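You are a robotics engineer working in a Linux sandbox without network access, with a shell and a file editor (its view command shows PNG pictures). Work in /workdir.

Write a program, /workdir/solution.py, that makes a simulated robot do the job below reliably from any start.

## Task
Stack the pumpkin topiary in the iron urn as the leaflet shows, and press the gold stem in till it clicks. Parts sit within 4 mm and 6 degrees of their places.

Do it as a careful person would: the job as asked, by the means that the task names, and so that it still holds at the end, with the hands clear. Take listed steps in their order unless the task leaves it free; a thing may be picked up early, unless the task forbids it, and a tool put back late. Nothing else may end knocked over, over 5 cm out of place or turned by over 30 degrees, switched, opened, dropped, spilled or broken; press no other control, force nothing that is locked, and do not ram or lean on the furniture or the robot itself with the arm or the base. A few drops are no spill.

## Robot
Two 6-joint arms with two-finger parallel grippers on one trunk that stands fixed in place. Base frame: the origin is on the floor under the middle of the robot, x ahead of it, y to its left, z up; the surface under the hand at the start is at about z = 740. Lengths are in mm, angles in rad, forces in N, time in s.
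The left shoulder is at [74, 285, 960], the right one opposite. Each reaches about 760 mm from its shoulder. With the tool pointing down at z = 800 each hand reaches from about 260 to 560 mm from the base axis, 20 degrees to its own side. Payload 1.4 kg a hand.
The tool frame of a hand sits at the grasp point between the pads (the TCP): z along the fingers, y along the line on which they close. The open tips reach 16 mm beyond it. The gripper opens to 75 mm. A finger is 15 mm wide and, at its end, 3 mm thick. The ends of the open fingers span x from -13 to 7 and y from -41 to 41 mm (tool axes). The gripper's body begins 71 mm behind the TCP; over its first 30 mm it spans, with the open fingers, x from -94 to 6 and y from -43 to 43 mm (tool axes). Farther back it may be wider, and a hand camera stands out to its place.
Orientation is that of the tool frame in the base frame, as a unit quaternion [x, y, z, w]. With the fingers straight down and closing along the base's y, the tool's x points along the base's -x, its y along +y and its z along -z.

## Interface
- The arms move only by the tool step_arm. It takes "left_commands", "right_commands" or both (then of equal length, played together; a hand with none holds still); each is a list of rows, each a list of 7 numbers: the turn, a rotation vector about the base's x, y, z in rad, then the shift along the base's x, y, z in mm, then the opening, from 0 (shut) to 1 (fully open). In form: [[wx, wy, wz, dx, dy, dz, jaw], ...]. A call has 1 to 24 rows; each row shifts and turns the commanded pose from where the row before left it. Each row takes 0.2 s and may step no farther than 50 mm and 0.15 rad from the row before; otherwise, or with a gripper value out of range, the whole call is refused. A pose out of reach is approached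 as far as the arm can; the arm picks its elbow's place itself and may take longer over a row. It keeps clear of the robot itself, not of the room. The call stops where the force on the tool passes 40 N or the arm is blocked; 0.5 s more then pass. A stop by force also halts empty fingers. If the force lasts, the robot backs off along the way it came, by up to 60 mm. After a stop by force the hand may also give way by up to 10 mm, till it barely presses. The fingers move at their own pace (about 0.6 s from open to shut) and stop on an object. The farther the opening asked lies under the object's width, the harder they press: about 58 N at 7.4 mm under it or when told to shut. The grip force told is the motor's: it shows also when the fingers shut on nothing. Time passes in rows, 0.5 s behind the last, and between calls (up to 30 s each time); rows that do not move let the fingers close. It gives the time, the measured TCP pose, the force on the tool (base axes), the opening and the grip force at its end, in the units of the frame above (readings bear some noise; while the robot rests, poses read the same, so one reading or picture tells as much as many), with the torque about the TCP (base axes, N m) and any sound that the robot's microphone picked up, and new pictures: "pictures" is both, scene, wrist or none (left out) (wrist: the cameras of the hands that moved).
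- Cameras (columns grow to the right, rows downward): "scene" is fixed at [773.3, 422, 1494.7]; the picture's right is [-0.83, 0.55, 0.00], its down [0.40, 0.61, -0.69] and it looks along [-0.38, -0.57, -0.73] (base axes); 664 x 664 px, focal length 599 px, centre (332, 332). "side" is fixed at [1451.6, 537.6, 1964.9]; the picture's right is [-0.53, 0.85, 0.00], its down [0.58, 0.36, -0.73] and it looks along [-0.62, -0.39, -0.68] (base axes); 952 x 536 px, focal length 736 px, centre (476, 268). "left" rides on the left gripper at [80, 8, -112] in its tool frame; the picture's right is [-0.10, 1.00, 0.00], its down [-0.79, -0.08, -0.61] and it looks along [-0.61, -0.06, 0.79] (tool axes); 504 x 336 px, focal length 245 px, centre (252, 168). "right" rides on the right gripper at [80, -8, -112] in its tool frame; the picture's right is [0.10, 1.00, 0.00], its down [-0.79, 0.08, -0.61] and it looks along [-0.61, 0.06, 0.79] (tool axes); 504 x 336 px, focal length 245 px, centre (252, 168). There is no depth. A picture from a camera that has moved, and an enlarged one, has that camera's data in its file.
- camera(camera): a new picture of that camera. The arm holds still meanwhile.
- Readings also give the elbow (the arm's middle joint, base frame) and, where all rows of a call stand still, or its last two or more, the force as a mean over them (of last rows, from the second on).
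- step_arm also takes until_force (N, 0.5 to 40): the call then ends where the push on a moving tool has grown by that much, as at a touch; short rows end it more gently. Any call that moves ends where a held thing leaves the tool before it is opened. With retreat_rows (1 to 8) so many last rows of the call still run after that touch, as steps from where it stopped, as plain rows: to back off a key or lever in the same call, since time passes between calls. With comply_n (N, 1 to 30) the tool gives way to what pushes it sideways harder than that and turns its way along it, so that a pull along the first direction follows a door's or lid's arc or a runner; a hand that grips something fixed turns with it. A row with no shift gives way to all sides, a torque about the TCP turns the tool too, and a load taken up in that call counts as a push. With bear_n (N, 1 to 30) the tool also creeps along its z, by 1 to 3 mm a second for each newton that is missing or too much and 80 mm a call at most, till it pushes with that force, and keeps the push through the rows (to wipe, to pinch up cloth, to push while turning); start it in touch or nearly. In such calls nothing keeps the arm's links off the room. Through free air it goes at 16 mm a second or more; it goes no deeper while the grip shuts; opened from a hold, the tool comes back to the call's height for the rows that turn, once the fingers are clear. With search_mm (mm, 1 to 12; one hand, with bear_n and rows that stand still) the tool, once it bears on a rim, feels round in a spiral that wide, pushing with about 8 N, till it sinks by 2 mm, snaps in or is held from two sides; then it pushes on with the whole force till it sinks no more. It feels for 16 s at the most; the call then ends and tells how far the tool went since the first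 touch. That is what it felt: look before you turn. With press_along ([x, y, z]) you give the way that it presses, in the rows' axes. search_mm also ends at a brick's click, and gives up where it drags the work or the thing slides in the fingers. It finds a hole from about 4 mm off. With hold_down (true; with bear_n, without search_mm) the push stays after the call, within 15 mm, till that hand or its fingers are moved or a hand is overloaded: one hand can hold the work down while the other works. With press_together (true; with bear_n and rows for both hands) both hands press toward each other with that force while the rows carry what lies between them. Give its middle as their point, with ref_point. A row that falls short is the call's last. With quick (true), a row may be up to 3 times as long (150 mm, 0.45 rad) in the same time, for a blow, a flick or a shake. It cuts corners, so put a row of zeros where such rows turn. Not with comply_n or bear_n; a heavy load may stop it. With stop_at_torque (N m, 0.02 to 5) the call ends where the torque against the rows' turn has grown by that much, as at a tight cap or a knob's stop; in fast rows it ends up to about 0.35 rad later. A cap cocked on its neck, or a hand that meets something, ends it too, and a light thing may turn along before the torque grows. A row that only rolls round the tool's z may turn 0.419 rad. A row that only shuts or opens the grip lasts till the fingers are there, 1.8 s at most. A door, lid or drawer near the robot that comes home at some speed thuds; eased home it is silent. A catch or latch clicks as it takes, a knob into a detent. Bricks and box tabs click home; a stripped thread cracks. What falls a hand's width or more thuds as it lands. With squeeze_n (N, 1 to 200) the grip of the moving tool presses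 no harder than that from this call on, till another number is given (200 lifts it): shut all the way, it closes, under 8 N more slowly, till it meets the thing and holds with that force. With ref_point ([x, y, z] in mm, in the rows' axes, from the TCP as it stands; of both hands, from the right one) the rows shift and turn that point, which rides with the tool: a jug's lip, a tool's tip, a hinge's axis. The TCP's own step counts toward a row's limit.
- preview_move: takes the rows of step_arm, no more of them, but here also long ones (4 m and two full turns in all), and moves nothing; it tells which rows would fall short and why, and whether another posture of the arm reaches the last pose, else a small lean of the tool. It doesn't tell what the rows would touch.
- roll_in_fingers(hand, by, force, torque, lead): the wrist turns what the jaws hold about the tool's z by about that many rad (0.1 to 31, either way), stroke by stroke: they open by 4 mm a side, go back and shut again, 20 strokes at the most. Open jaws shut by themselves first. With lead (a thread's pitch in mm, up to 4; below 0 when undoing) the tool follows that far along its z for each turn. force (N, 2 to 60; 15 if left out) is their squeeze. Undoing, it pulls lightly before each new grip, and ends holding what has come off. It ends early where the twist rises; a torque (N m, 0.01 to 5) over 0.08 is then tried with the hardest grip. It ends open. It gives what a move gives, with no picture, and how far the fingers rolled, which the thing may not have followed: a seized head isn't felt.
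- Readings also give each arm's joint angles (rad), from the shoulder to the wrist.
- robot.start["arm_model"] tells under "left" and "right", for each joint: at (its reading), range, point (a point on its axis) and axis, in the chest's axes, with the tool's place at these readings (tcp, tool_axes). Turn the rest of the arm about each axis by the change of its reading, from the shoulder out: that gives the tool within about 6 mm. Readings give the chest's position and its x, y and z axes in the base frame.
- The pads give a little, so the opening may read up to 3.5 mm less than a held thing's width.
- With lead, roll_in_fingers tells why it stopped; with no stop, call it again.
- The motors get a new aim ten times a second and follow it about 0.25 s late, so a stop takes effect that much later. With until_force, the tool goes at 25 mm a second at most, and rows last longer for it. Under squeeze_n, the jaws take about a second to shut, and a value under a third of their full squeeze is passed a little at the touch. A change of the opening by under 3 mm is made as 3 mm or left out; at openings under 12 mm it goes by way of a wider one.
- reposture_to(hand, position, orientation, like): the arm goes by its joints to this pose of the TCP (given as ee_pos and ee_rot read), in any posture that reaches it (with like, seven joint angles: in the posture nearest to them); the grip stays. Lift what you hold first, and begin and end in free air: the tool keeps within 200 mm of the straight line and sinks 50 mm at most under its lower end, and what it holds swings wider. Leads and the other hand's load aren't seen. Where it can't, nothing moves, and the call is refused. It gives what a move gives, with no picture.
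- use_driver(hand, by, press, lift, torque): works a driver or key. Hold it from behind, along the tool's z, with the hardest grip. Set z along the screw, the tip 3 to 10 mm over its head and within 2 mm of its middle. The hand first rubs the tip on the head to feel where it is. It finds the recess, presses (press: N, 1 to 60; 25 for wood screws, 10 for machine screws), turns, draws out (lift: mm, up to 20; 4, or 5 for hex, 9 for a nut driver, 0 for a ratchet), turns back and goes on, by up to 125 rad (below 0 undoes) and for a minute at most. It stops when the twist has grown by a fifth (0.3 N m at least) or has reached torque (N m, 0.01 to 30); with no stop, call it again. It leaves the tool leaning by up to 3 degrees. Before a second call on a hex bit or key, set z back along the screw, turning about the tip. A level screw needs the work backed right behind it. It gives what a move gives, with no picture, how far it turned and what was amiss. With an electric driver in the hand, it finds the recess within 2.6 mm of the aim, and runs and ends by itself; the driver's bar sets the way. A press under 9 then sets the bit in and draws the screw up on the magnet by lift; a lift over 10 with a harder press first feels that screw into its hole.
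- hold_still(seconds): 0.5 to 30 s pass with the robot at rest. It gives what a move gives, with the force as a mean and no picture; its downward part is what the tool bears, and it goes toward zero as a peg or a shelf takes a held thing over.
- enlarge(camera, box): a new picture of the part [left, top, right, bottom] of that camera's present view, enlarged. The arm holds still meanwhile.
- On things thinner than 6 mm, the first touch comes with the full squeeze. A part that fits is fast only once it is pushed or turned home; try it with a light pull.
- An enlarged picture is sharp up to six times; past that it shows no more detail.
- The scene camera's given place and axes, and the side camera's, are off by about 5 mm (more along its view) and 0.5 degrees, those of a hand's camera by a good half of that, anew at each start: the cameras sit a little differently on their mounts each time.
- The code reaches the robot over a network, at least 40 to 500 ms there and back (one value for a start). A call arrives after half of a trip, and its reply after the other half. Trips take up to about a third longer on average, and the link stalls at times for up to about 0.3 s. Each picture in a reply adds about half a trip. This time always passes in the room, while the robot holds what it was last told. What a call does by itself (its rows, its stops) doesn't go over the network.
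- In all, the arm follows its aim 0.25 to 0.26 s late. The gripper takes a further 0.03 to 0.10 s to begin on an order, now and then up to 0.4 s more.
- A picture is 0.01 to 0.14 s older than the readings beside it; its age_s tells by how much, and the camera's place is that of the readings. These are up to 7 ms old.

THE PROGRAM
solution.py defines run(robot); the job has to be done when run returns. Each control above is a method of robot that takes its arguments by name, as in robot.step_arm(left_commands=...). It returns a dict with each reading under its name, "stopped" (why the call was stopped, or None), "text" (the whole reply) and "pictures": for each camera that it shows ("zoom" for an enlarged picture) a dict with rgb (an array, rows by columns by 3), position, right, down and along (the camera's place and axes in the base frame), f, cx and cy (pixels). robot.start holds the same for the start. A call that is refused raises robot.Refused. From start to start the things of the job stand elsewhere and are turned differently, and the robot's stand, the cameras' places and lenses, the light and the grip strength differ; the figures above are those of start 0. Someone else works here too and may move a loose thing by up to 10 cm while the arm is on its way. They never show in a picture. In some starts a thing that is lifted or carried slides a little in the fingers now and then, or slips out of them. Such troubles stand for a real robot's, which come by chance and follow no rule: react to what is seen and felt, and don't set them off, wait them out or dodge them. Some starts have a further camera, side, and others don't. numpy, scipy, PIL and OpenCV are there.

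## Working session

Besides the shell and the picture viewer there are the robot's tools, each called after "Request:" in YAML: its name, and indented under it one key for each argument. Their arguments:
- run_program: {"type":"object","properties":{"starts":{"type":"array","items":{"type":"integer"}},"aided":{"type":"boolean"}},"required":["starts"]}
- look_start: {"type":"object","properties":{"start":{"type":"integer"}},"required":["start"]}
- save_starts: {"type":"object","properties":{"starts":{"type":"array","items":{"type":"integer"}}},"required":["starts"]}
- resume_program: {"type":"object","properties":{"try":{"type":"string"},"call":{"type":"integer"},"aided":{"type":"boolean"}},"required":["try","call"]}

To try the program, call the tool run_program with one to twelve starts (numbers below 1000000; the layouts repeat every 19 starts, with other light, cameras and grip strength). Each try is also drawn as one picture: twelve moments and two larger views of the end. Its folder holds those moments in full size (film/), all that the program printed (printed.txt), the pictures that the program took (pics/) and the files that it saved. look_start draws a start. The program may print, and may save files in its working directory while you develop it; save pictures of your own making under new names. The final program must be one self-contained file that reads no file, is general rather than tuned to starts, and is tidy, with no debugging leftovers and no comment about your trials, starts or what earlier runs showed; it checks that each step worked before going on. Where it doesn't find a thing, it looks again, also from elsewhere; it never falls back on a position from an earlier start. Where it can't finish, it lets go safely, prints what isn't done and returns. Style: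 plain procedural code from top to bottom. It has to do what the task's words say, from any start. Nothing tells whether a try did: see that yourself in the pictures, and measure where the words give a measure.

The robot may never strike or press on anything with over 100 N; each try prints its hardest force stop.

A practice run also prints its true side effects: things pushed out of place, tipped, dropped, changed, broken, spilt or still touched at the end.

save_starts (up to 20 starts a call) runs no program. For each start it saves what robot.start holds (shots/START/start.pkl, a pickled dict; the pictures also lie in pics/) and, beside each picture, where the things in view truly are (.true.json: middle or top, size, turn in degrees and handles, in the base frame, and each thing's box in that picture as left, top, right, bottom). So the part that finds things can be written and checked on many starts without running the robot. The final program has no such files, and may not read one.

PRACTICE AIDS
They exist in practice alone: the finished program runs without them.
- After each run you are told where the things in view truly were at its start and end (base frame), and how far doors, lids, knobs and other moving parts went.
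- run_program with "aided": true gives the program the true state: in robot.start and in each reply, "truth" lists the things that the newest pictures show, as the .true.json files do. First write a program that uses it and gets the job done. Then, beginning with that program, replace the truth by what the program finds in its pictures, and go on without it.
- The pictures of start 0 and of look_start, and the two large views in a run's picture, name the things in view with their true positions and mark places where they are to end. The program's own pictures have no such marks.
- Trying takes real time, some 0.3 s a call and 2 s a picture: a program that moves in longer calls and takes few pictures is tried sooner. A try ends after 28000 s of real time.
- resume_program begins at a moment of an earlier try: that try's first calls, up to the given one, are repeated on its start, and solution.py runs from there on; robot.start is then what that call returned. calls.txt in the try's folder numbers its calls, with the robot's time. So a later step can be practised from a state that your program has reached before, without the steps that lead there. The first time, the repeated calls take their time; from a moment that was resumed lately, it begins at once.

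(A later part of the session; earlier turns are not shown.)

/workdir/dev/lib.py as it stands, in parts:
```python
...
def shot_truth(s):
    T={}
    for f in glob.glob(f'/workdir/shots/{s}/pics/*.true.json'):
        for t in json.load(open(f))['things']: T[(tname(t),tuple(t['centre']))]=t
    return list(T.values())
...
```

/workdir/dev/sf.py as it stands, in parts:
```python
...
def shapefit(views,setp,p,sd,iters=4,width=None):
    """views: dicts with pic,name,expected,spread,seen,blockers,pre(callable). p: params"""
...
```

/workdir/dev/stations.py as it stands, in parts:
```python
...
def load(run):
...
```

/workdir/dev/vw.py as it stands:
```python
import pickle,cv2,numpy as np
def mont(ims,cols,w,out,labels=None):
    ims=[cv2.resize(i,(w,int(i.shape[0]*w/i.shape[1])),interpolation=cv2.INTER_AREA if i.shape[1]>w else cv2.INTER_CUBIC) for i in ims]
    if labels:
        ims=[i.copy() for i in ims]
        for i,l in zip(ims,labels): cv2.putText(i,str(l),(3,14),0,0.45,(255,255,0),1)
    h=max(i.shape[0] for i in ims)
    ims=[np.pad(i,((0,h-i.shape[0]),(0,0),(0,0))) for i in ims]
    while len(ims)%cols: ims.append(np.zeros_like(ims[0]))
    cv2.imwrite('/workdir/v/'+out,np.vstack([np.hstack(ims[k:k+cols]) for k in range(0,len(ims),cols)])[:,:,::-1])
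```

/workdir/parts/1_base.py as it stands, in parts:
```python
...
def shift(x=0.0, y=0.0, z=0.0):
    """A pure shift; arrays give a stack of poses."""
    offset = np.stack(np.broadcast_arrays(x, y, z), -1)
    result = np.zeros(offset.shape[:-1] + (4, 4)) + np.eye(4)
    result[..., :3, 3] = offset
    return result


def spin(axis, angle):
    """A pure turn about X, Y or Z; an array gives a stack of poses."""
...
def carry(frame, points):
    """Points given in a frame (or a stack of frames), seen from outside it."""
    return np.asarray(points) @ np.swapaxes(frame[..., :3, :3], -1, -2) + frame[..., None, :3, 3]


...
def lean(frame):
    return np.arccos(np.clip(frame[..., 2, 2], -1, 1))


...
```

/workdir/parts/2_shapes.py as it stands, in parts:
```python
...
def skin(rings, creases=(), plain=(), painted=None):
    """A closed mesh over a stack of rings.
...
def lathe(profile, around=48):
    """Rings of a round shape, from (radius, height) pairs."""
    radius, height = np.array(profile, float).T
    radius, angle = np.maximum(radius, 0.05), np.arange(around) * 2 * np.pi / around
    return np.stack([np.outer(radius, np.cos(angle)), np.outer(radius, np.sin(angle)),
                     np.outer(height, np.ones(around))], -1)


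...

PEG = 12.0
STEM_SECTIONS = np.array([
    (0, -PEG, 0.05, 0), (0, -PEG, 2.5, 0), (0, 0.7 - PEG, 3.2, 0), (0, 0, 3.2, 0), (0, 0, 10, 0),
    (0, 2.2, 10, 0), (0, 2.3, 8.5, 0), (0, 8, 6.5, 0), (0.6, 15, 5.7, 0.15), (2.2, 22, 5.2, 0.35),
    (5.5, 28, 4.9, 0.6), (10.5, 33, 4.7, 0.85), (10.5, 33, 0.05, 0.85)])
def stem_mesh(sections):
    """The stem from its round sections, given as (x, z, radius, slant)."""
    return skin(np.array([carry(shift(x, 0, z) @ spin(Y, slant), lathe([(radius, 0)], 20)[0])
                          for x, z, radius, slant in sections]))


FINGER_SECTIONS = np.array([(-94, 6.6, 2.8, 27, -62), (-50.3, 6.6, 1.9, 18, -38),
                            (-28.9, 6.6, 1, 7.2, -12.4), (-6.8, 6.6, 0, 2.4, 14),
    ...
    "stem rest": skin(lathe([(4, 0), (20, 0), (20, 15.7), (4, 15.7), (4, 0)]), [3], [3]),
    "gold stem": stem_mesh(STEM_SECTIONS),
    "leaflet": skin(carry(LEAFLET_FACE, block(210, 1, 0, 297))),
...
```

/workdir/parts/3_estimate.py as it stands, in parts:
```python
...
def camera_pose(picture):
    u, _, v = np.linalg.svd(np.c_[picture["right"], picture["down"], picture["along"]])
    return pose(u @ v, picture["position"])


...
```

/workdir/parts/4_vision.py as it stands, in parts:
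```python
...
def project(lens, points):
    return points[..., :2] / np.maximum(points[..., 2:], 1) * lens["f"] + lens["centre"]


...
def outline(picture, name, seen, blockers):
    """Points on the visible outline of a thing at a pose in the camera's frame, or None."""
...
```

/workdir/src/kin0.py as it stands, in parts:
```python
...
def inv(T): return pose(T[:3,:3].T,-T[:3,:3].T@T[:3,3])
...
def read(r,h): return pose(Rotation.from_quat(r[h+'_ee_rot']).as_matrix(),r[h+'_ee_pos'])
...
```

View /workdir/v/s1.png

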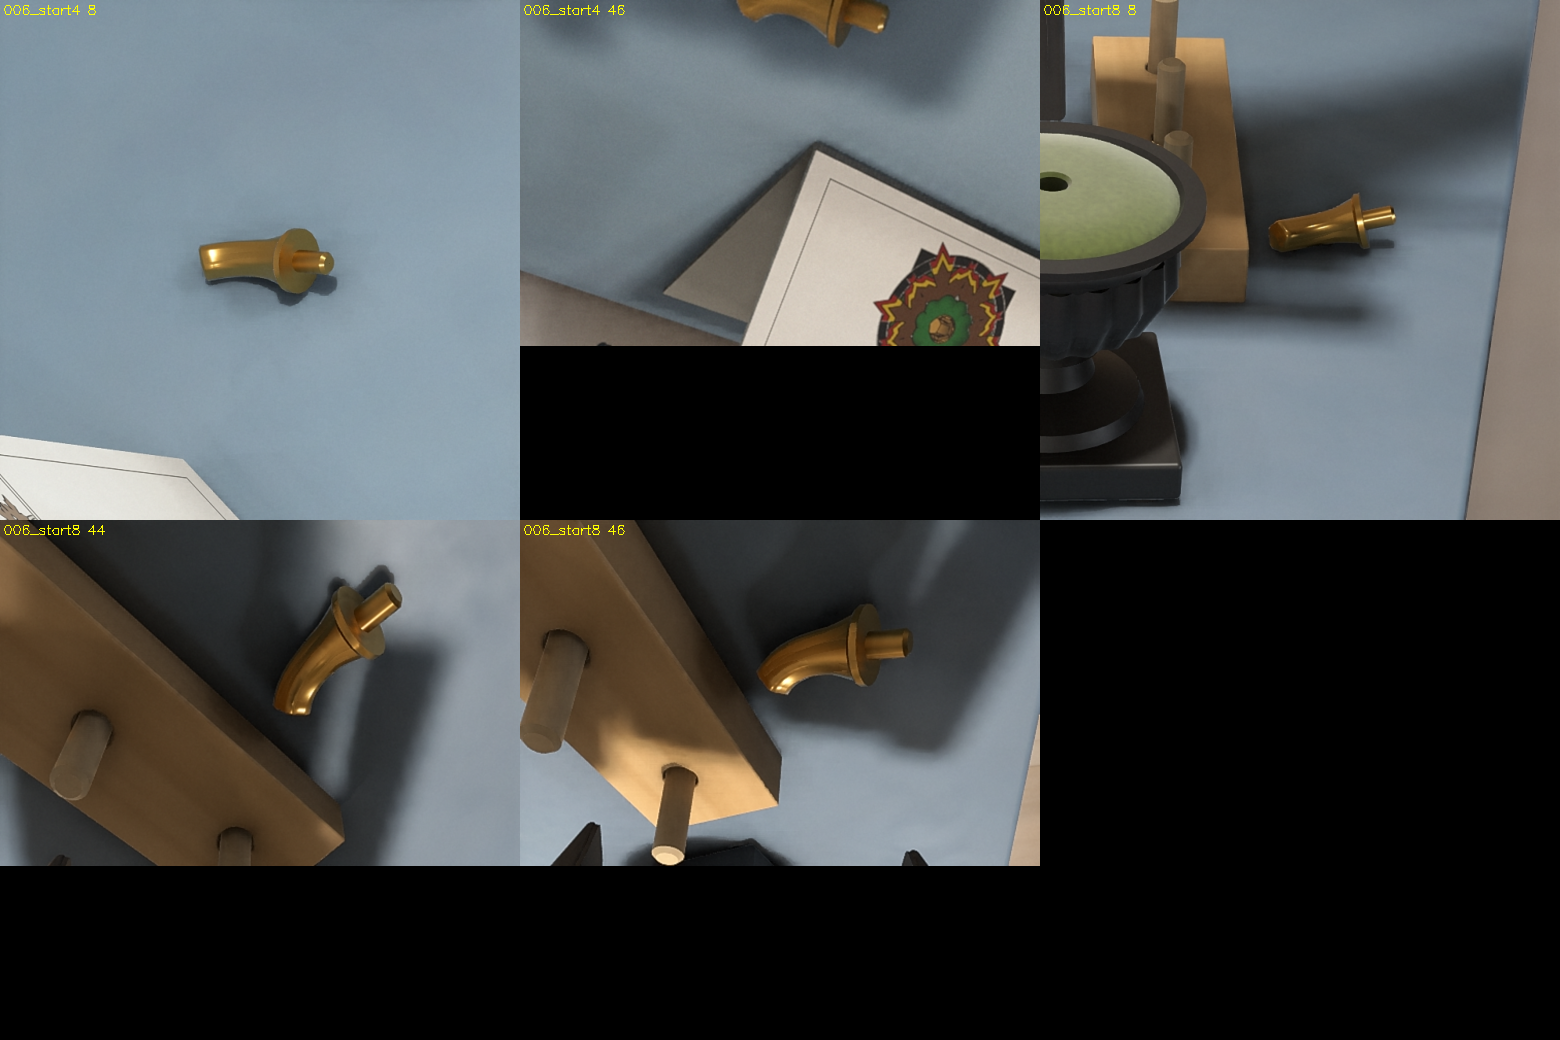

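```bash
cd /workdir; cat > dev/s2.py <<'E'
exec(open('/workdir/dev/lib.py').read());exec(open('/workdir/dev/sf.py').read())
def prep(shot,camera='scene'):
    logs = np.log(cv2.GaussianBlur(shot["rgb"].astype(np.float32), (0, 0), 0.8) + 12)
    light = logs.mean(2, keepdims=True)
    return {"camera": camera, "f": shot["f"], "centre": np.array([shot["cx"], shot["cy"]]),"size": np.array(logs.shape[1::-1]), "contrast": 2 * logs - 1.4 * light,"colour": np.dstack([logs[..., ::2] - logs[..., 1:2], light]), "tints": {'gold':np.ones(logs.shape[:2],'f4')},'rgb':shot['rgb']}
from scipy.optimize import least_squares
def setp(p):
    peg,rp,rf,tf,r0,r1,r2,r3,r4,x2,x3,x4,z4,s4=p
    z=np.array([tf+.1,7,13,20,z4-6,z4])
    S=[(0,-peg,.05,0),(0,-peg,rp-.7,0),(0,.7-peg,rp,0),(0,0,rp,0),(0,0,rf,0),(0,tf,rf,0),(0,z[0],r0,0),(x2*.03,z[1],r1,0),(x2*.3,z[2],r2,s4*.2),(x2,z[3],r3,s4*.45),(x3,z[4],(r3+r4)/2,s4*.75),(x4,z4,r4,s4),(x4,z4,.05,s4)]
    MESHES['gold stem']=stem_mesh(S);return S
p=np.array([12,3.2,10,2.2,8.5,6.5,5.7,5.2,4.7,2,5.5,10,33,.7])
setp(p)
views=[]
# hand-picked: peg tip, flange centre (underside), shank tip
K={('006_start4',8):[(327,263),(297,261),(205,262)],('006_start8',8):[(353,215),(322,221),(238,236)],('006_start8',44):[(390,72),(360,104),(293,188)],('006_start8',46):[(388,122),(348,126),(253,160)]}
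for (run,i),pts in K.items():
    e=pickle.load(open(f'runs/{run}/log.pkl','rb'))[i];pic=prep(e['pic']);C=camera_pose(e['pic'])
    t=[t for t in shot_truth(int(run[9:])) if t['name']=='gold stem'][0]
    pts=np.array(pts)*pic['size'][0]/520
    best=None
    for side in (1,-1):
      for yaw in range(0,360,30):
        def fr(x): return inv(C)@shift(x[0],x[1],749.6)@spin(Z,x[2])@spin(X,side*106*DEG)
        r=least_squares(lambda x:(project(pic,carry(fr(x),[(0,0,-12),(0,0,0),(10,0,33)]))-pts).ravel(),[*t['centre'][:2],yaw*DEG])
        if best is None or r.cost<best[0]: best=(r.cost,side,r.x,fr(r.x))
    print(run,i,best[:3],t['centre'],t['yaw'],t['tilt'])
    E=best[3];R=C[:3,:3].T;sp=np.zeros((6,6));sp[:3,:3]=R@np.diag([9,9,1 if e['cam']=='scene' else 25])@R.T;sp[3:,3:]=R@np.diag([.06,.06,.1])**2@R.T
    views.append(dict(pic=pic,name='gold stem',expected=E,seen=E,spread=sp,blockers=([],np.zeros((0,4))),pre=lambda:None,C=C))
sd=np.array([1.5,.5,.3,.5,1,1,1,1,1,1,1.5,2,2,.2])
for k in range(2):
    p=shapefit(views,setp,p,sd,8);print(p)
print(np.array(setp(p)));P=MESHES['gold stem']['points'];print(P.min(0),P.max(0))
ims=[]
for v in views:
    W=v['C']@v['seen'];print(W[:3,3],'tilt',np.degrees(lean(W)),'x axis z',W[2,0],'lowest',carry(W,P)[:,2].min(),'centre',carry(W,[(P.min(0)+P.max(0))/2]))
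    l=outline(v['pic'],'gold stem',v['seen'],v['blockers']);px=project(v['pic'],carry(v['seen'],l['points']));k=4
    im=cv2.resize(v['pic']['rgb'],None,fx=k,fy=k,interpolation=cv2.INTER_CUBIC)
    for q in px: cv2.circle(im,(int(q[0]*16*k-8),int(q[1]*16*k-8)),24,(0,255,0),-1,16,4)
    c=(px.mean(0)*k).astype(int);ims.append(im[max(0,c[1]-350):c[1]+350,c[0]-400:c[0]+400])
mont(ims,2,600,'s2.png')
E
python dev/s2.py
```

```text
006_start4 8 (np.float64(27.20696411677505), 1, array([600.46, -42.71,   0.38])) [609.0, -50.0, 748.0] 20.0 106
006_start8 8 (np.float64(60.66038948882772), -1, array([ 253.1 , -147.36,    5.02])) [272.0, -117.0, 748.0] 88.0 105
006_start8 44 (np.float64(14.787928836034991), 1, array([253.99, -98.67,   1.61])) [272.0, -117.0, 748.0] 88.0 105
006_start8 46 (np.float64(27.94271776402488), 1, array([253.13, -97.34,   1.62])) [272.0, -117.0, 748.0] 88.0 105
0 res 0.280 sup 0.55 mean [ 0.06  1.05 -2.3  -4.15  0.44  0.72] sd [1.03 2.29 4.89 4.78 4.98 3.02]
1 res 0.177 sup 0.71 mean [ 0.13  1.02 -2.22 -5.31  0.33  0.7 ] sd [0.85 1.97 4.15 3.48 3.94 3.13]
2 res 0.162 sup 0.73 mean [ 0.13  1.03 -2.2  -5.61  0.64  0.87] sd [0.84 1.91 4.02 2.11 4.34 3.15]
3 res 0.179 sup 0.74 mean [ 0.3   0.95 -1.97 -6.32  1.    0.89] sd [0.73 1.84 3.83 1.87 5.22 3.52]
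4 res 0.172 sup 0.73 mean [ 0.25  1.06 -2.21 -5.72  0.29  0.53] sd [0.68 1.76 3.69 0.94 4.5  3.42]
5 res 0.161 sup 0.76 mean [ 0.17  1.2  -2.54 -5.62  0.3   0.5 ] sd [0.63 1.73 3.6  1.15 4.7  3.77]
6 res 0.149 sup 0.77 mean [ 0.11  1.25 -2.63 -5.28  0.23  0.32] sd [0.62 1.73 3.61 1.02 4.38 3.88]
7 res 0.142 sup 0.77 mean [ 0.13  1.25 -2.65 -5.17  0.05  0.2 ] sd [0.62 1.7  3.49 0.89 4.45 3.89]
[10.96  3.28 10.02  2.04  8.56  6.79  5.77  5.73  4.66  1.32  3.05  5.92 31.97  0.57]
0 res 0.144 sup 0.76 mean [ 0.12  1.23 -2.61 -4.89  0.04  0.04] sd [0.66 1.75 3.61 0.99 4.43 3.93]
1 res 0.160 sup 0.77 mean [ 0.23  1.   -2.08 -4.73  0.27  0.14] sd [0.66 1.6  3.28 0.42 4.33 3.92]
2 res 0.165 sup 0.76 mean [ 0.24  0.88 -1.86 -4.43  0.06  0.11] sd [0.73 1.61 3.25 0.62 4.04 3.86]
3 res 0.168 sup 0.76 mean [ 0.3   0.8  -1.73 -4.14  0.04 -0.13] sd [0.74 1.61 3.22 0.69 4.31 3.98]
4 res 0.159 sup 0.76 mean [ 0.28  0.8  -1.7  -4.16  0.13 -0.04] sd [0.76 1.67 3.35 0.94 4.23 3.99]
5 res 0.149 sup 0.76 mean [ 0.21  0.95 -2.04 -4.2  -0.09 -0.15] sd [0.74 1.7  3.42 1.15 4.11 4.17]
6 res 0.142 sup 0.77 mean [ 0.24  0.91 -1.99 -4.1  -0.15 -0.24] sd [0.74 1.67 3.33 1.13 4.19 4.23]
7 res 0.144 sup 0.77 mean [ 0.22  0.98 -2.13 -4.07 -0.16 -0.27] sd [0.74 1.72 3.42 1.16 4.25 4.28]
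[11.    3.29 10.06  2.04  8.57  6.89  5.87  5.75  4.65  1.07  2.76  5.29 31.94  0.58]
[[  0.   -11.     0.05   0.  ]
 [  0.   -11.     2.59   0.  ]
 [  0.   -10.3    3.29   0.  ]
 [  0.     0.     3.29   0.  ]
 [  0.     0.    10.06   0.  ]
 [  0.     2.04  10.06   0.  ]
 [  0.     2.14   8.57   0.  ]
 [  0.03   7.     6.89   0.  ]
 [  0.32  13.     5.87   0.12]
 [  1.07  20.     5.75   0.26]
 [  2.76  25.94   5.2    0.43]
 [  5.29  31.94   4.65   0.58]
 [  5.29  31.94   0.05   0.58]]
[-10.06 -10.06 -11.  ] [10.06 10.06 34.48]
[600.93 -41.87 749.32] tilt 105.4699111948855 x axis z 0.05262561814472473 lowest 736.547972835851 centre [[606.79 -51.56 746.19]]
[ 253.73 -148.26  750.09] tilt 104.94402044273625 x axis z -0.06807039543692972 lowest 737.0095248612681 centre [[ 264.88 -146.15  747.06]]
[252.59 -98.04 750.3 ] tilt 102.20641134024204 x axis z 0.02915180125929835 lowest 739.1522858118801 centre [[264.06 -97.64 747.81]]
[ 250.81 -103.08  755.87] tilt 104.33249685559693 x axis z 0.10049128538121793 lowest 743.9192372217512 centre [[ 262.15 -102.16  752.97]]
```

View /workdir/v/s2.png

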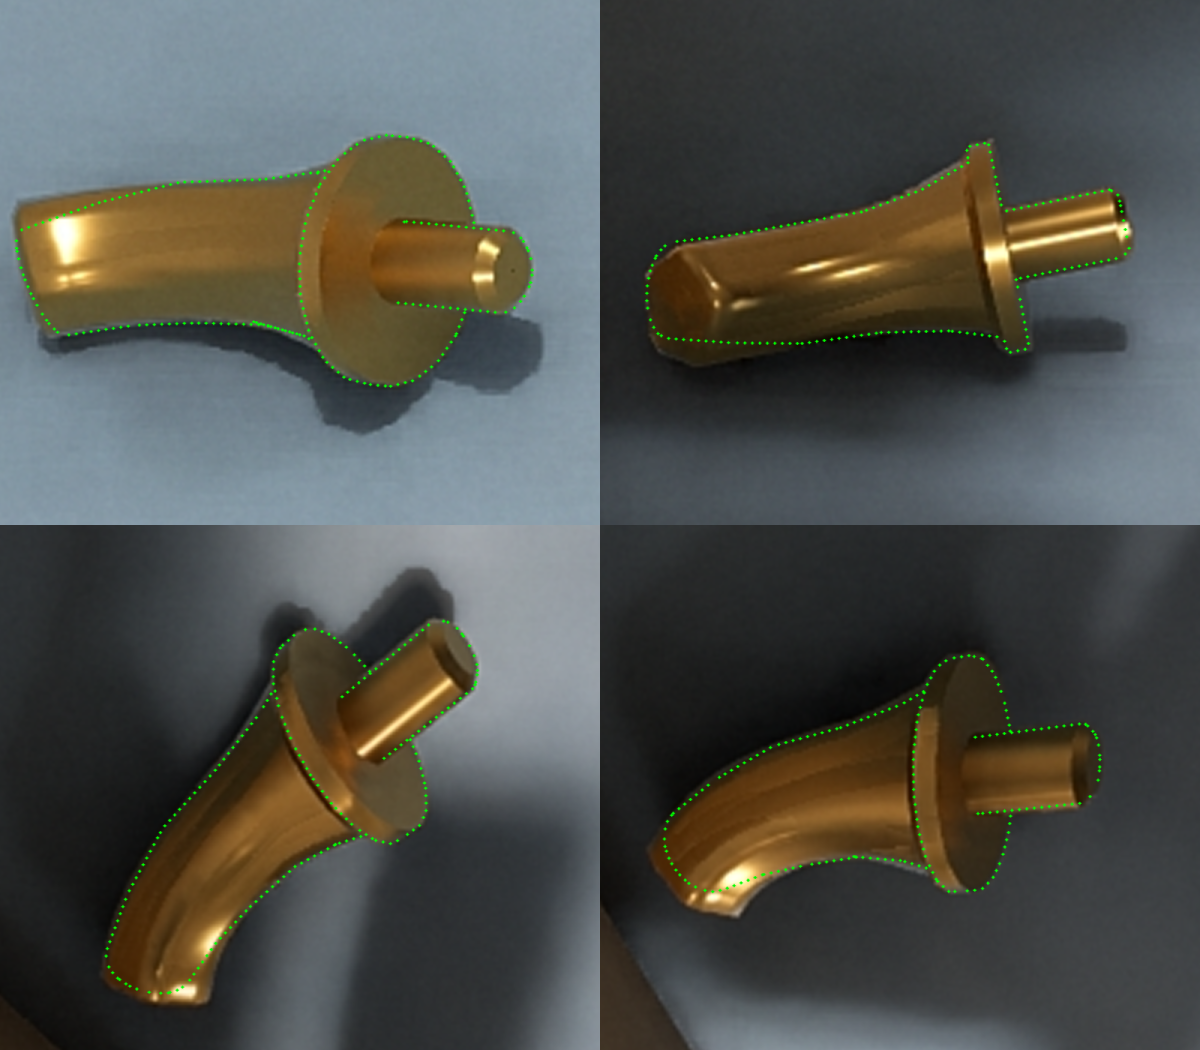

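```bash
cd /workdir; python - <<'E'
s=open('dev/s2.py').read()
a=s.index("def setp(p)");b=s.index("views=[]")
s=s[:a]+'''ROLL=float(sys.argv[1])*DEG
def setp(p):
    peg,rp,rf,tf,r0,r1,r2,r3,r4,x2,x3,x4,z4,s4=p
    z=np.array([tf+.1,7,13,20,27.5,z4])
    S=[(0,-peg,.05,0),(0,-peg,rp-.7,0),(0,.7-peg,rp,0),(0,0,rp,0),(0,0,rf,0),(0,tf,rf,0),(0,z[0],r0,0),(x2*.03,z[1],r1,0),(x2*.3,z[2],r2,s4*.2),(x2,z[3],r3,s4*.42),(x3,z[4],(r3+r4)/2,s4*.72),(x4,z4,r4,s4),(x4,z4,.05,s4)]
    MESHES['gold stem']=stem_mesh(S);return S
p=np.array([11.5,3.2,10,2.1,8.7,6.9,5.9,5.5,5,2,5.5,10.3,33.5,.8])
setp(p)
'''+s[b:]
s=s.replace("@spin(X,side*106*DEG)","@spin(X,side*105.5*DEG)@spin(Z,side*ROLL)").replace("for side in (1,-1):","for side in (1,):")
s=s.replace("(205,262)]","(203,263)]").replace("(238,236)]","(239,238)]").replace("(293,188)]","(294,193)]").replace("(253,160)]","(252,166)]")
s=s.replace("sd=np.array([1.5,.5,.3,.5,1,1,1,1,1,1,1.5,2,2,.2])\nfor k in range(2):","sd=np.array([1,.5,.3,.5,1,1,1,1,.5,1,1,.5,1,.1])\nfor k in range(1):")
open('dev/s2.py','w').write(s)
E
for r in 20 40 60; do echo roll $r; python dev/s2.py $r | grep -v '^ \[' | grep -v '^[0-6] res'; cp v/s2.png v/s2_$r.png; done
```

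```text
roll 20
006_start4 8 (np.float64(68.32333921191446), 1, array([600.55, -42.01,   0.45])) [609.0, -50.0, 748.0] 20.0 106
006_start8 8 (np.float64(57.926301199552746), 1, array([ 253.61, -150.04,    1.7 ])) [272.0, -117.0, 748.0] 88.0 105
006_start8 44 (np.float64(18.66273462500481), 1, array([253.77, -98.57,   1.63])) [272.0, -117.0, 748.0] 88.0 105
006_start8 46 (np.float64(9.102946956335822), 1, array([252.88, -97.41,   7.91])) [272.0, -117.0, 748.0] 88.0 105
7 res 0.124 sup 0.85 mean [-0.06  1.38 -2.78 -4.69 -2.45  0.84] sd [0.75 1.8  4.04 2.68 0.95 1.07]
[10.87  3.28 10.    2.13  8.74  7.02  5.88  5.65  5.48  1.86  5.    8.16 30.81  0.74]
[[  0.   -10.87   0.05   0.  ]
[-10.   -10.   -10.87] [12.19 10.   34.53]
[600.83 -41.9  749.21] tilt 106.78255776680992 x axis z 0.4720641678647822 lowest 738.0732581290188 centre [[607.45 -51.32 746.32]]
[ 253.66 -149.14  749.66] tilt 102.98156864085243 x axis z 0.41186732501850926 lowest 739.5194777260625 centre [[ 264.88 -145.93  747.46]]
[252.61 -98.16 750.23] tilt 103.00268841215303 x axis z 0.36201505847988336 lowest 740.035747219198 centre [[264.22 -97.07 747.97]]
[ 250.54 -104.62  757.25] tilt 105.23398983949637 x axis z 0.3679040623923864 lowest 746.3680069516467 centre [[ 262.01 -103.1   754.55]]
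roll 40
006_start4 8 (np.float64(137.03213789199955), 1, array([600.7 , -41.31,   0.52])) [609.0, -50.0, 748.0] 20.0 106
006_start8 8 (np.float64(29.51290312052753), 1, array([ 253.78, -148.82,    1.86])) [272.0, -117.0, 748.0] 88.0 105
006_start8 44 (np.float64(44.090603261819176), 1, array([253.4 , -98.51,   1.65])) [272.0, -117.0, 748.0] 88.0 105
006_start8 46 (np.float64(1.425853995277453), 1, array([252.41, -97.63,   1.63])) [272.0, -117.0, 748.0] 88.0 105
7 res 0.116 sup 0.84 mean [-0.18  0.89 -1.67  1.84  0.51  0.67] sd [0.8  1.73 3.59 3.24 2.23 2.34]
[11.08  3.29 10.03  1.88  8.51  7.01  5.86  5.66  5.55  1.52  4.95  8.28 30.76  0.76]
[[  0.   -11.08   0.05   0.  ]
[-10.03 -10.03 -11.08] [12.3  10.03 34.58]
[600.95 -42.01 749.14] tilt 108.00798005998062 x axis z 0.5754008981465584 lowest 737.9145451434116 centre [[607.57 -51.31 746.16]]
[ 253.74 -149.2   749.57] tilt 104.11363636766467 x axis z 0.52242662709342 lowest 739.4109857660126 centre [[ 264.92 -146.16  747.3 ]]
[252.86 -97.7  749.29] tilt 103.86917501208268 x axis z 0.621693627290935 lowest 739.1319344736876 centre [[264.41 -96.49 747.18]]
[ 250.85 -103.51  756.04] tilt 106.35650859753856 x axis z 0.6312357770210311 lowest 745.7775704686387 centre [[ 262.26 -101.94  753.45]]
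roll 60
006_start4 8 (np.float64(201.07996331255373), 1, array([600.98, -40.71,   6.9 ])) [609.0, -50.0, 748.0] 20.0 106
006_start8 8 (np.float64(16.209471871020934), 1, array([ 253.78, -147.55,    8.27])) [272.0, -117.0, 748.0] 88.0 105
006_start8 44 (np.float64(70.34035093369688), 1, array([253.12, -98.24,   7.98])) [272.0, -117.0, 748.0] 88.0 105
006_start8 46 (np.float64(12.640681140032907), 1, array([252.07, -97.55,   1.65])) [272.0, -117.0, 748.0] 88.0 105
7 res 0.129 sup 0.79 mean [-0.44  0.59 -1.49  6.26  1.01  1.25] sd [0.76 1.83 3.48 5.97 4.3  3.33]
[11.27  3.29 10.05  1.74  8.57  6.99  5.82  5.75  4.85  1.69  5.47  8.85 30.76  0.72]
[[  0.   -11.27   0.05   0.  ]
[-10.05 -10.05 -11.27] [12.48 10.05 33.97]
[600.98 -41.91 749.35] tilt 109.04829454406418 x axis z 0.7042087052939952 lowest 738.3030796176714 centre [[607.48 -50.86 746.51]]
[ 254.01 -148.33  749.87] tilt 104.16381488924989 x axis z 0.6895086275834903 lowest 739.811880057171 centre [[ 264.78 -145.05  747.93]]
[252.88 -97.68 749.28] tilt 103.88300825334389 x axis z 0.8123749756833138 lowest 739.1182504868285 centre [[264.11 -96.56 747.54]]
[ 250.91 -103.27  755.8 ] tilt 106.71101012925688 x axis z 0.8352742871845269 lowest 745.7382137056381 centre [[ 262.03 -101.9   753.55]]
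```

```bash
cd /workdir; sed -i 's/z=np.array(\[tf+.1,7,13,20,27.5,z4\])/z=np.array([tf+.1,7,13,20,27,z4])/; s/p=np.array(\[11.5.*/p=np.array([11,3.28,10,2,8.6,7,5.9,5.65,5.5,1.7,4.8,9.3,32.3,.8])/' dev/s2.py; sed -i 's/sd=np.array(\[1,.5,.3,.5,1,1,1,1,.5,1,1,.5,1,.1\])/sd=np.array([1,.5,.3,.5,1,1,1,1,.5,1,1,.3,.3,.1])/' dev/s2.py; python dev/s2.py 30
```

```text
006_start4 8 (np.float64(101.80878625697277), 1, array([600.61, -41.65,   0.48])) [609.0, -50.0, 748.0] 20.0 106
006_start8 8 (np.float64(42.759183050078285), 1, array([ 253.72, -149.47,    1.79])) [272.0, -117.0, 748.0] 88.0 105
006_start8 44 (np.float64(30.20323961865506), 1, array([253.57, -98.57,   1.64])) [272.0, -117.0, 748.0] 88.0 105
006_start8 46 (np.float64(1.3616789252835448), 1, array([252.63, -97.56,   1.62])) [272.0, -117.0, 748.0] 88.0 105
0 res 0.188 sup 0.72 mean [ 0.3   0.58 -1.08 -1.13 -0.83  1.26] sd [0.8  1.6  3.33 2.82 3.16 1.67]
1 res 0.156 sup 0.79 mean [ 0.19  0.64 -1.17 -0.46 -0.98  0.63] sd [0.83 1.71 3.59 1.98 2.46 1.53]
2 res 0.152 sup 0.82 mean [ 0.1   0.84 -1.62 -0.23 -1.14  0.52] sd [0.79 1.72 3.65 1.35 2.02 1.76]
3 res 0.151 sup 0.81 mean [ 0.04  0.89 -1.71 -0.62 -1.01  0.57] sd [0.77 1.69 3.61 1.84 1.92 1.47]
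4 res 0.142 sup 0.83 mean [ 0.02  0.96 -1.9  -0.39 -1.11  0.55] sd [0.77 1.73 3.69 1.49 1.84 1.72]
5 res 0.129 sup 0.84 mean [-0.09  1.08 -2.07 -0.62 -1.08  0.5 ] sd [0.77 1.74 3.76 1.82 1.49 1.59]
6 res 0.124 sup 0.85 mean [-0.15  1.17 -2.26 -0.7  -1.05  0.53] sd [0.76 1.77 3.83 1.82 1.35 1.62]
7 res 0.122 sup 0.85 mean [-0.15  1.17 -2.31 -0.55 -1.07  0.5 ] sd [0.76 1.78 3.81 1.63 1.34 1.71]
[11.06  3.31 10.05  1.84  8.75  7.03  5.87  5.66  5.43  1.86  4.65  8.25 31.09  0.71]
[[  0.   -11.06   0.05   0.  ]
 [  0.   -11.06   2.61   0.  ]
 [  0.   -10.36   3.31   0.  ]
 [  0.     0.     3.31   0.  ]
 [  0.     0.    10.05   0.  ]
 [  0.     1.84  10.05   0.  ]
 [  0.     1.94   8.75   0.  ]
 [  0.06   7.     7.03   0.  ]
 [  0.56  13.     5.87   0.14]
 [  1.86  20.     5.66   0.3 ]
 [  4.65  27.     5.54   0.51]
 [  8.25  31.09   5.43   0.71]
 [  8.25  31.09   0.05   0.71]]
[-10.05 -10.05 -11.06] [12.37 10.05 34.61]
[600.92 -41.99 749.16] tilt 107.41181746283172 x axis z 0.5051279836035057 lowest 737.8874214921627 centre [[607.53 -51.35 746.23]]
[ 253.59 -149.07  749.72] tilt 102.74757506762865 x axis z 0.4562456654367185 lowest 739.6123039103752 centre [[ 264.71 -145.6   747.65]]
[252.75 -98.03 749.88] tilt 103.92099348417831 x axis z 0.49010599673700567 lowest 739.7349445501154 centre [[264.3  -96.83 747.62]]
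[ 250.72 -104.17  756.73] tilt 106.13947891145523 x axis z 0.49542725491448086 lowest 745.985740346457 centre [[ 262.12 -102.53  754.04]]
```

View /workdir/v/s2.png

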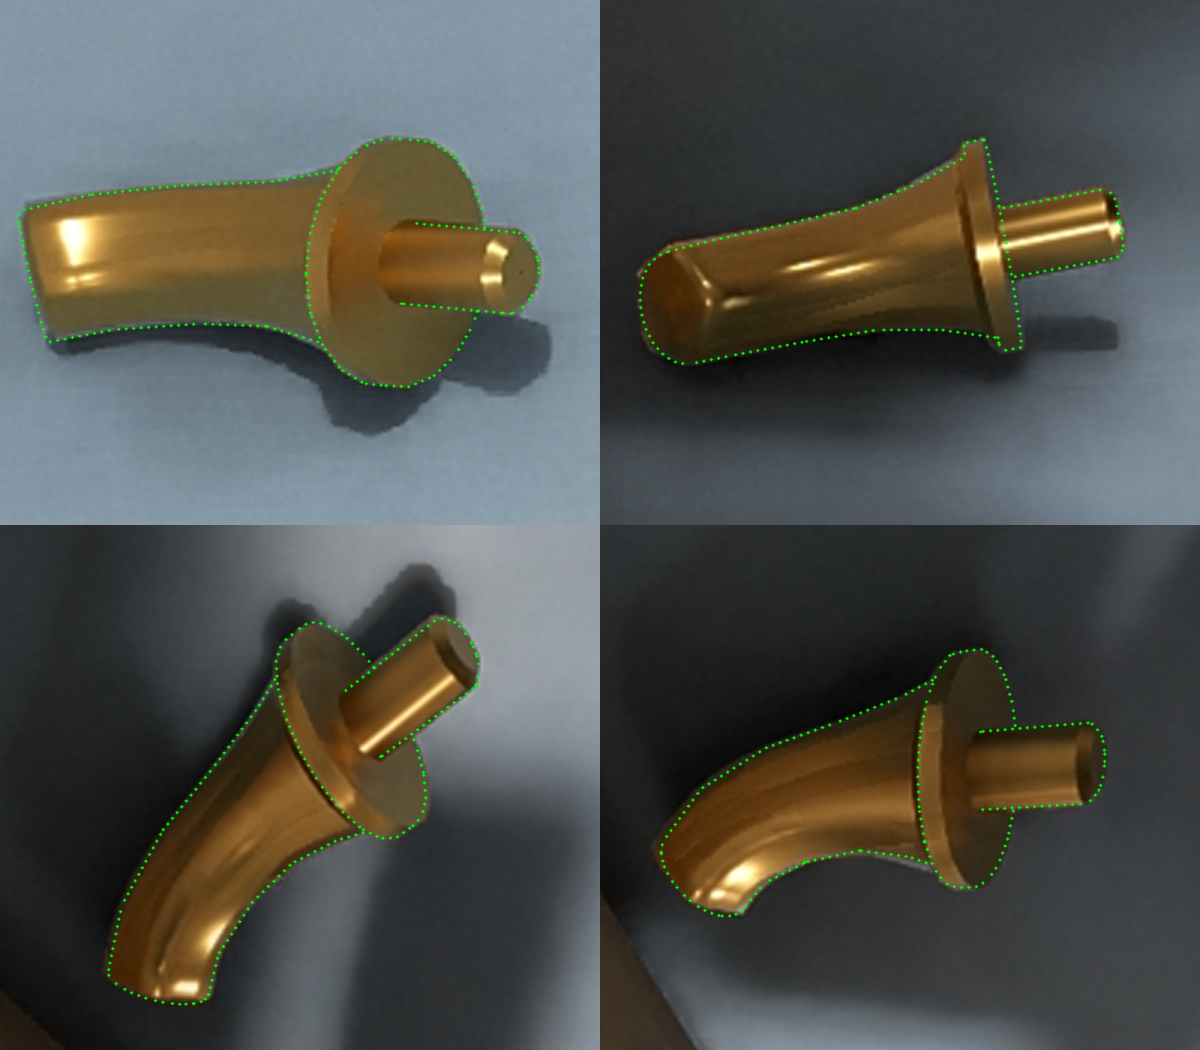

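```bash
cd /workdir; python - <<'E'
s=open('parts/2_shapes.py').read()
a=s.index("PEG = 12.0");b=s.index("FINGER_SECTIONS = ")
s=s[:a]+'''def stem_mesh():
    """The stem from its round sections as (x, z, radius, slant); z = 0 lies under its flange."""
    sections = [(0, -11, 0, 0), (0, -11, 2.6, 0), (0, -10.3, 3.3, 0), (0, 0, 3.3, 0), (0, 0, 10, 0),
                (0, 1.9, 10, 0), (0, 2, 8.7, 0), (0.1, 7, 7, 0), (0.6, 13, 5.9, 0.14),
                (1.9, 20, 5.7, 0.3), (4.7, 27, 5.5, 0.51), (8.3, 31.1, 5.4, 0.71), (8.3, 31.1, 0, 0.71)]
    return skin(np.array([carry(shift(x, 0, z) @ spin(Y, slant), lathe([(radius, 0)], 20)[0])
                          for x, z, radius, slant in sections]))


'''+s[b:]
s=s.replace("stem_mesh(STEM_SECTIONS)","stem_mesh()")
open('parts/2_shapes.py','w').write(s)
E
cp solution.py exp/old_solution8.py
cat parts/1_base.py > solution.py; cat >> solution.py <<'E'
def run(robot):
    def go(d,n=1,hand='left',**k):
        r=robot.step_arm(**{hand+'_commands':[[0,0,0,*[float(x)/n for x in d],1]]*n},**k)
        print(d,r['time'],r[hand+'_ee_pos'],r[hand+'_ft_force'],r['stopped'],[l for l in r['text'].split('\n') if not l.startswith(('left_','right_','chest','time'))]);return r
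    s=robot.start;print(s['right_ee_pos'],s['left_ee_pos'])
    go((0,0,0),1,'right')
    go((400,0,0),12,'right');go((0,0,0),1,'right');go((-100,0,0),4,'right');go((-300,0,0),9,'right')
    r=go((0,0,0),1,'right')
    go((-150,100,-150),10,'right');go((0,0,0),1,'right');go((0,0,50),2,'right');r=go((150,-100,100),10,'right')
    r=robot.reposture_to(hand='right',position=s['right_ee_pos'],orientation=s['right_ee_rot']);print(r['time'],r['right_ee_pos'],r['text'][-300:])
    go((0,0,-200),8,'right');go((0,0,-80),20,'right',until_force=8);go((0,0,0),1,'right');go((0,0,10),1,'right');go((0,0,10),1,'right');go((0,0,10),1,'right');go((0,0,10),1,'right')
    go((0,0,-40),10,'right')
    go((0,0,-10),10,'right')
    go((0,0,-10),10,'right')
    go((0,0,-10),10,'right')
    go((0,0,-10),10,'right')
    go((0,0,50),10,'right')
    r=robot.step_arm(right_commands=[[0,0,0,0,0,0,1]],bear_n=25,press_along=[0,0,-1]);print(r['time'],r['right_ee_pos'],r['right_ft_force'],r['stopped'],r['text'][-300:])
    r=robot.step_arm(right_commands=[[0,0,0,0,0,0,1]]*20,bear_n=25,press_along=[0,0,-1]);print(r['time'],r['right_ee_pos'],r['right_ft_force'],r['stopped'],r['text'][-300:])
    go((0,0,0),1,'right');go((0,0,10),1,'right');go((0,0,10),1,'right');go((0,0,10),1,'right')
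E
python - <<'E'
import json,glob
for s in (0,1,2,3):
  print(s,[(t['name'][:8],t['centre'][:2]) for t in json.load(open(glob.glob(f'/workdir/shots/{s}/pics/*side.true.json')[0]))['things'] if t['centre'][1]<-150])
E
```

```text
0 [('large or', [398.0, -390.0]), ('dowel', [203.0, -195.0]), ('medium w', [419.0, -184.0]), ('dowel', [171.0, -239.0]), ('brown le', [538.0, -263.0]), ('small gr', [254.0, -403.0]), ('gold ste', [348.0, -291.0]), ('dowel ho', [203.0, -195.0]), ('stem res', [163.0, -417.0])]
1 [('large or', [610.0, -151.0]), ('dowel', [410.0, -203.0]), ('dowel', [424.0, -256.0]), ('dowel ho', [410.0, -203.0]), ('stem res', [510.0, -280.0])]
2 [('dowel', [412.0, -186.0]), ('small gr', [638.0, -161.0]), ('gold ste', [455.0, -299.0]), ('stem res', [510.0, -230.0])]
3 [('large or', [497.0, -224.0]), ('dowel', [394.0, -201.0]), ('dowel', [394.0, -256.0]), ('gold ste', [609.0, -240.0]), ('dowel ho', [394.0, -201.0]), ('stem res', [510.0, -330.0])]
```

Request:
run_program:
  starts: [0]

```text
start 0: the program ran to its end; ended at 52 s after 30 calls; force stops 0; side effects: none; picture: runs/009_start0/film.png
truly, at the start (base frame, mm): iron topiary urn middle [346.0, -91.0, 789.0], turned -66.0 degrees; dowel middle [236.0, -150.0, 769.0], turned -126.0 degrees; red leaf collar middle [522.0, 20.0, 747.0], turned -96.0 degrees; large orange stacking pumpkin middle [398.0, -390.0, 766.0], turned -157.0 degrees; dowel middle [203.0, -195.0, 769.0], turned -126.0 degrees; yellow leaf collar middle [667.0, -90.0, 747.0], turned -159.0 degrees; medium white stacking pumpkin middle [419.0, -184.0, 763.0], turned 116.0 degrees; dowel middle [171.0, -239.0, 769.0], turned -126.0 degrees; brown leaf collar middle [538.0, -263.0, 747.0], turned 68.0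 degrees; small green stacking pumpkin middle [254.0, -403.0, 760.0], turned 153.0 degrees; gold stem middle [348.0, -291.0, 748.0], turned 70.0 degrees; dowel holder middle [203.0, -195.0, 751.0], turned -126.0 degrees; stem rest middle [163.0, -417.0, 748.0], turned -135.0 degrees
truly, at the end (base frame, mm): iron topiary urn middle [346.0, -91.0, 789.0], turned -66.0 degrees; dowel middle [236.0, -150.0, 769.0], turned -126.0 degrees; red leaf collar middle [522.0, 20.0, 747.0], turned -96.0 degrees; large orange stacking pumpkin middle [398.0, -390.0, 766.0], turned -157.0 degrees; dowel middle [203.0, -195.0, 769.0], turned -126.0 degrees; yellow leaf collar middle [667.0, -90.0, 747.0], turned -159.0 degrees; medium white stacking pumpkin middle [419.0, -184.0, 763.0], turned 116.0 degrees; dowel middle [171.0, -239.0, 769.0], turned -126.0 degrees; brown leaf collar middle [538.0, -263.0, 747.0], turned 68.0 degrees; small green stacking pumpkin middle [254.0, -403.0, 760.0], turned 153.0 degrees; gold stem middle [348.0, -291.0, 748.0], turned 70.0 degrees; dowel holder middle [203.0, -195.0, 751.0], turned -126.0 degrees; stem rest middle [163.0, -417.0, 748.0], turned -135.0 degrees; topiary leaflet middle [748.0, -323.0, 873.0], turned -132.0 degrees
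] [-0.3, -0.2, -0.1] None ["right joints allow a turn about the tool's z of: [2.094, -2.094]"]
(0, 0, 10) 23.3 [304.9, -300.2, 773.2] [0.6, 0.3, -0.3] None ["right joints allow a turn about the tool's z of: [2.094, -2.094]"]
(0, 0, 10) 24.3 [304.2, -300.2, 783.3] [-1.0, -0.6, -1.6] None ["right joints allow a turn about the tool's z of: [2.094, -2.094]"]
(0, 0, 10) 25.4 [304.2, -299.9, 793.5] [-0.4, 0.2, -0.3] None ["right joints allow a turn about the tool's z of: [2.094, -2.094]"]
(0, 0, -40) 28.1 [307.3, -300.0, 757.4] [-0.5, 0.3, 0.9] None ["right joints allow a turn about the tool's z of: [2.094, -2.094]"]
(0, 0, -10) 31.0 [307.5, -299.8, 755.7] [-0.7, 1.0, 9.3] None ["right joints allow a turn about the tool's z of: [2.094, -2.094]"]
(0, 0, -10) 33.8 [307.6, -300.2, 754.0] [-1.7, 3.0, 19.2] None ["right joints allow a turn about the tool's z of: [2.094, -2.094]"]
(0, 0, -10) 36.6 [307.9, -299.7, 753.0] [-1.4, 3.2, 27.4] None ["right joints allow a turn about the tool's z of: [2.094, -2.094]"]
(0, 0, -10) 39.5 [305.9, -300.0, 749.7] [-0.2, 3.7, 34.5] None ["right joints allow a turn about the tool's z of: [2.094, -2.094]"]
(0, 0, 50) 42.3 [307.5, -300.9, 765.4] [0.3, 0.1, -1.6] None ["right joints allow a turn about the tool's z of: [2.094, -2.094]"]
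43.3 [307.7, -301.0, 761.0] [-0.1, 0.7, 0.9] None ing: 75.1
right_grip_force: 0.0
right_joint angles: [0.002, 0.44, 0.0, 2.267, 0.426, 1.578, -0.003]
right_elbow: [191.9, -300.0, 1198.9]
right joints allow a turn about the tool's z of: [2.094, -2.094]
chest position: [-0.0, 0.0, 960.1]
chest axes: [[1.0, 0.0, 0.0], [0.0, 1.0, 0.0], [0.0, 0.0, 1.0]]
48.1 [307.1, -301.5, 753.3] [-2.0, 3.6, 25.6] None ht_grip_force: 0.0
right_joint angles: [0.005, 0.476, 0.0, 2.26, 0.414, 1.587, 0.002]
right_elbow: [201.0, -298.9, 1195.1]
right joints allow a turn about the tool's z of: [2.094, -2.094]
chest position: [-0.2, 0.3, 960.1]
chest axes: [[1.0, 0.0, 0.0003], [0.0, 1.0, -0.0004], [-0.0003, 0.0004, 1.0]]
(0, 0, 0) 49.1 [307.1, -301.5, 753.3] [-1.3, 3.0, 24.9] None ["right joints allow a turn about the tool's z of: [2.094, -2.094]"]
(0, 0, 10) 50.1 [306.9, -301.4, 754.1] [0.2, 3.6, 17.3] None ["right joints allow a turn about the tool's z of: [2.094, -2.094]"]
(0, 0, 10) 51.1 [307.1, -301.0, 755.0] [2.2, 1.1, 10.6] None ["right joints allow a turn about the tool's z of: [2.094, -2.094]"]
(0, 0, 10) 52.1 [306.9, -300.1, 757.2] [1.3, -0.5, -0.5] None ["right joints allow a turn about the tool's z of: [2.094, -2.094]"]
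```

```bash
cd /workdir; sed 's/"right joints allow[^"]*"//' runs/009_start0/printed.txt | head -22
```

```text
[305.9, -299.1, 1001.7] [271.5, 21.7, 1004.4]
(0, 0, 0) 0.9 [305.9, -299.0, 1001.7] [-0.1, 0.5, -0.5] None []
(400, 0, 0) 2.5 [415.0, -298.9, 1001.4] [-1.7, 0.9, -1.1] None ['right hand out of reach, approached as far as the arm can: row 4 (row 4: joint 4 at its end (1 is at the shoulder); short by 24.0 mm and 0.0 rad)', ]
(0, 0, 0) 3.5 [415.2, -298.9, 1001.4] [-1.3, -0.3, -0.7] None []
(-100, 0, 0) 5.2 [316.8, -298.2, 999.9] [1.8, 1.0, 1.0] None []
(-300, 0, 0) 7.2 [150.3, -298.4, 998.6] [0.8, -0.3, 0.1] None ['right hand out of reach, approached as far as the arm can: row 6 (row 6: joint 4 at its end (1 is at the shoulder); short by 32.0 mm and 0.0 rad)', ]
(0, 0, 0) 8.2 [150.2, -298.4, 998.6] [0.6, -0.1, 1.6] None []
(-150, 100, -150) 9.4 [127.2, -285.8, 977.5] [0.6, -1.2, 0.4] None ["right hand out of reach, approached as far as the arm can: row 2 (row 2: the arm would meet the robot's body; short by 13.0 mm and 0.0 rad)", ]
(0, 0, 0) 10.4 [127.2, -285.8, 977.5] [1.4, -0.4, 0.5] None []
(0, 0, 50) 11.4 [128.0, -285.8, 983.6] [-0.3, -0.5, -0.1] None ['right hand out of reach, approached as far as the arm can: row 1 (row 1: joint 4 at its end (1 is at the shoulder); short by 16.0 mm and 0.0 rad)', ]
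(150, -100, 100) 12.6 [150.1, -299.7, 998.1] [-0.9, -0.4, -1.7] None ['right hand out of reach, approached as far as the arm can: row 2 (row 2: joint 4 at its end (1 is at the shoulder); short by 10.0 mm and 0.0 rad)', ]
14.0 [305.2, -299.7, 1001.6] .0, -1.3]
right_ft_torque: [0.0, -0.02, -0.02]
right_opening: 75.1
right_grip_force: 0.0
right_joint angles: [-0.002, 0.056, 0.0, 1.681, 1.393, 1.566, -0.007]
right_elbow: [95.1, -299.9, 1223.9]
chest position: [-0.0, 0.0, 960.1]
chest axes: [[1.0, 0.0001, 0.0], [-0.0001, 1.0, 0.0], [0.0, 0.0, 1.0]]
(0, 0, -200) 16.4 [308.1, -298.6, 802.7] [-0.3, -0.8, 2.1] None []
(0, 0, -80) 20.3 [306.8, -299.8, 756.4] [-1.0, 0.4, 2.0] stopped in row 15 (right hand): the force on the tool changed by as much as was asked; the commanded pose now lies on the row's line, as far along as the tool got [, "stopped in row 15 (right hand): the force on the tool changed by as much as was asked; the commanded pose now lies on the row's line, as far along as the tool got"]
(0, 0, 0) 21.3 [306.5, -299.5, 756.4] [-2.0, 0.2, 1.6] None []
```

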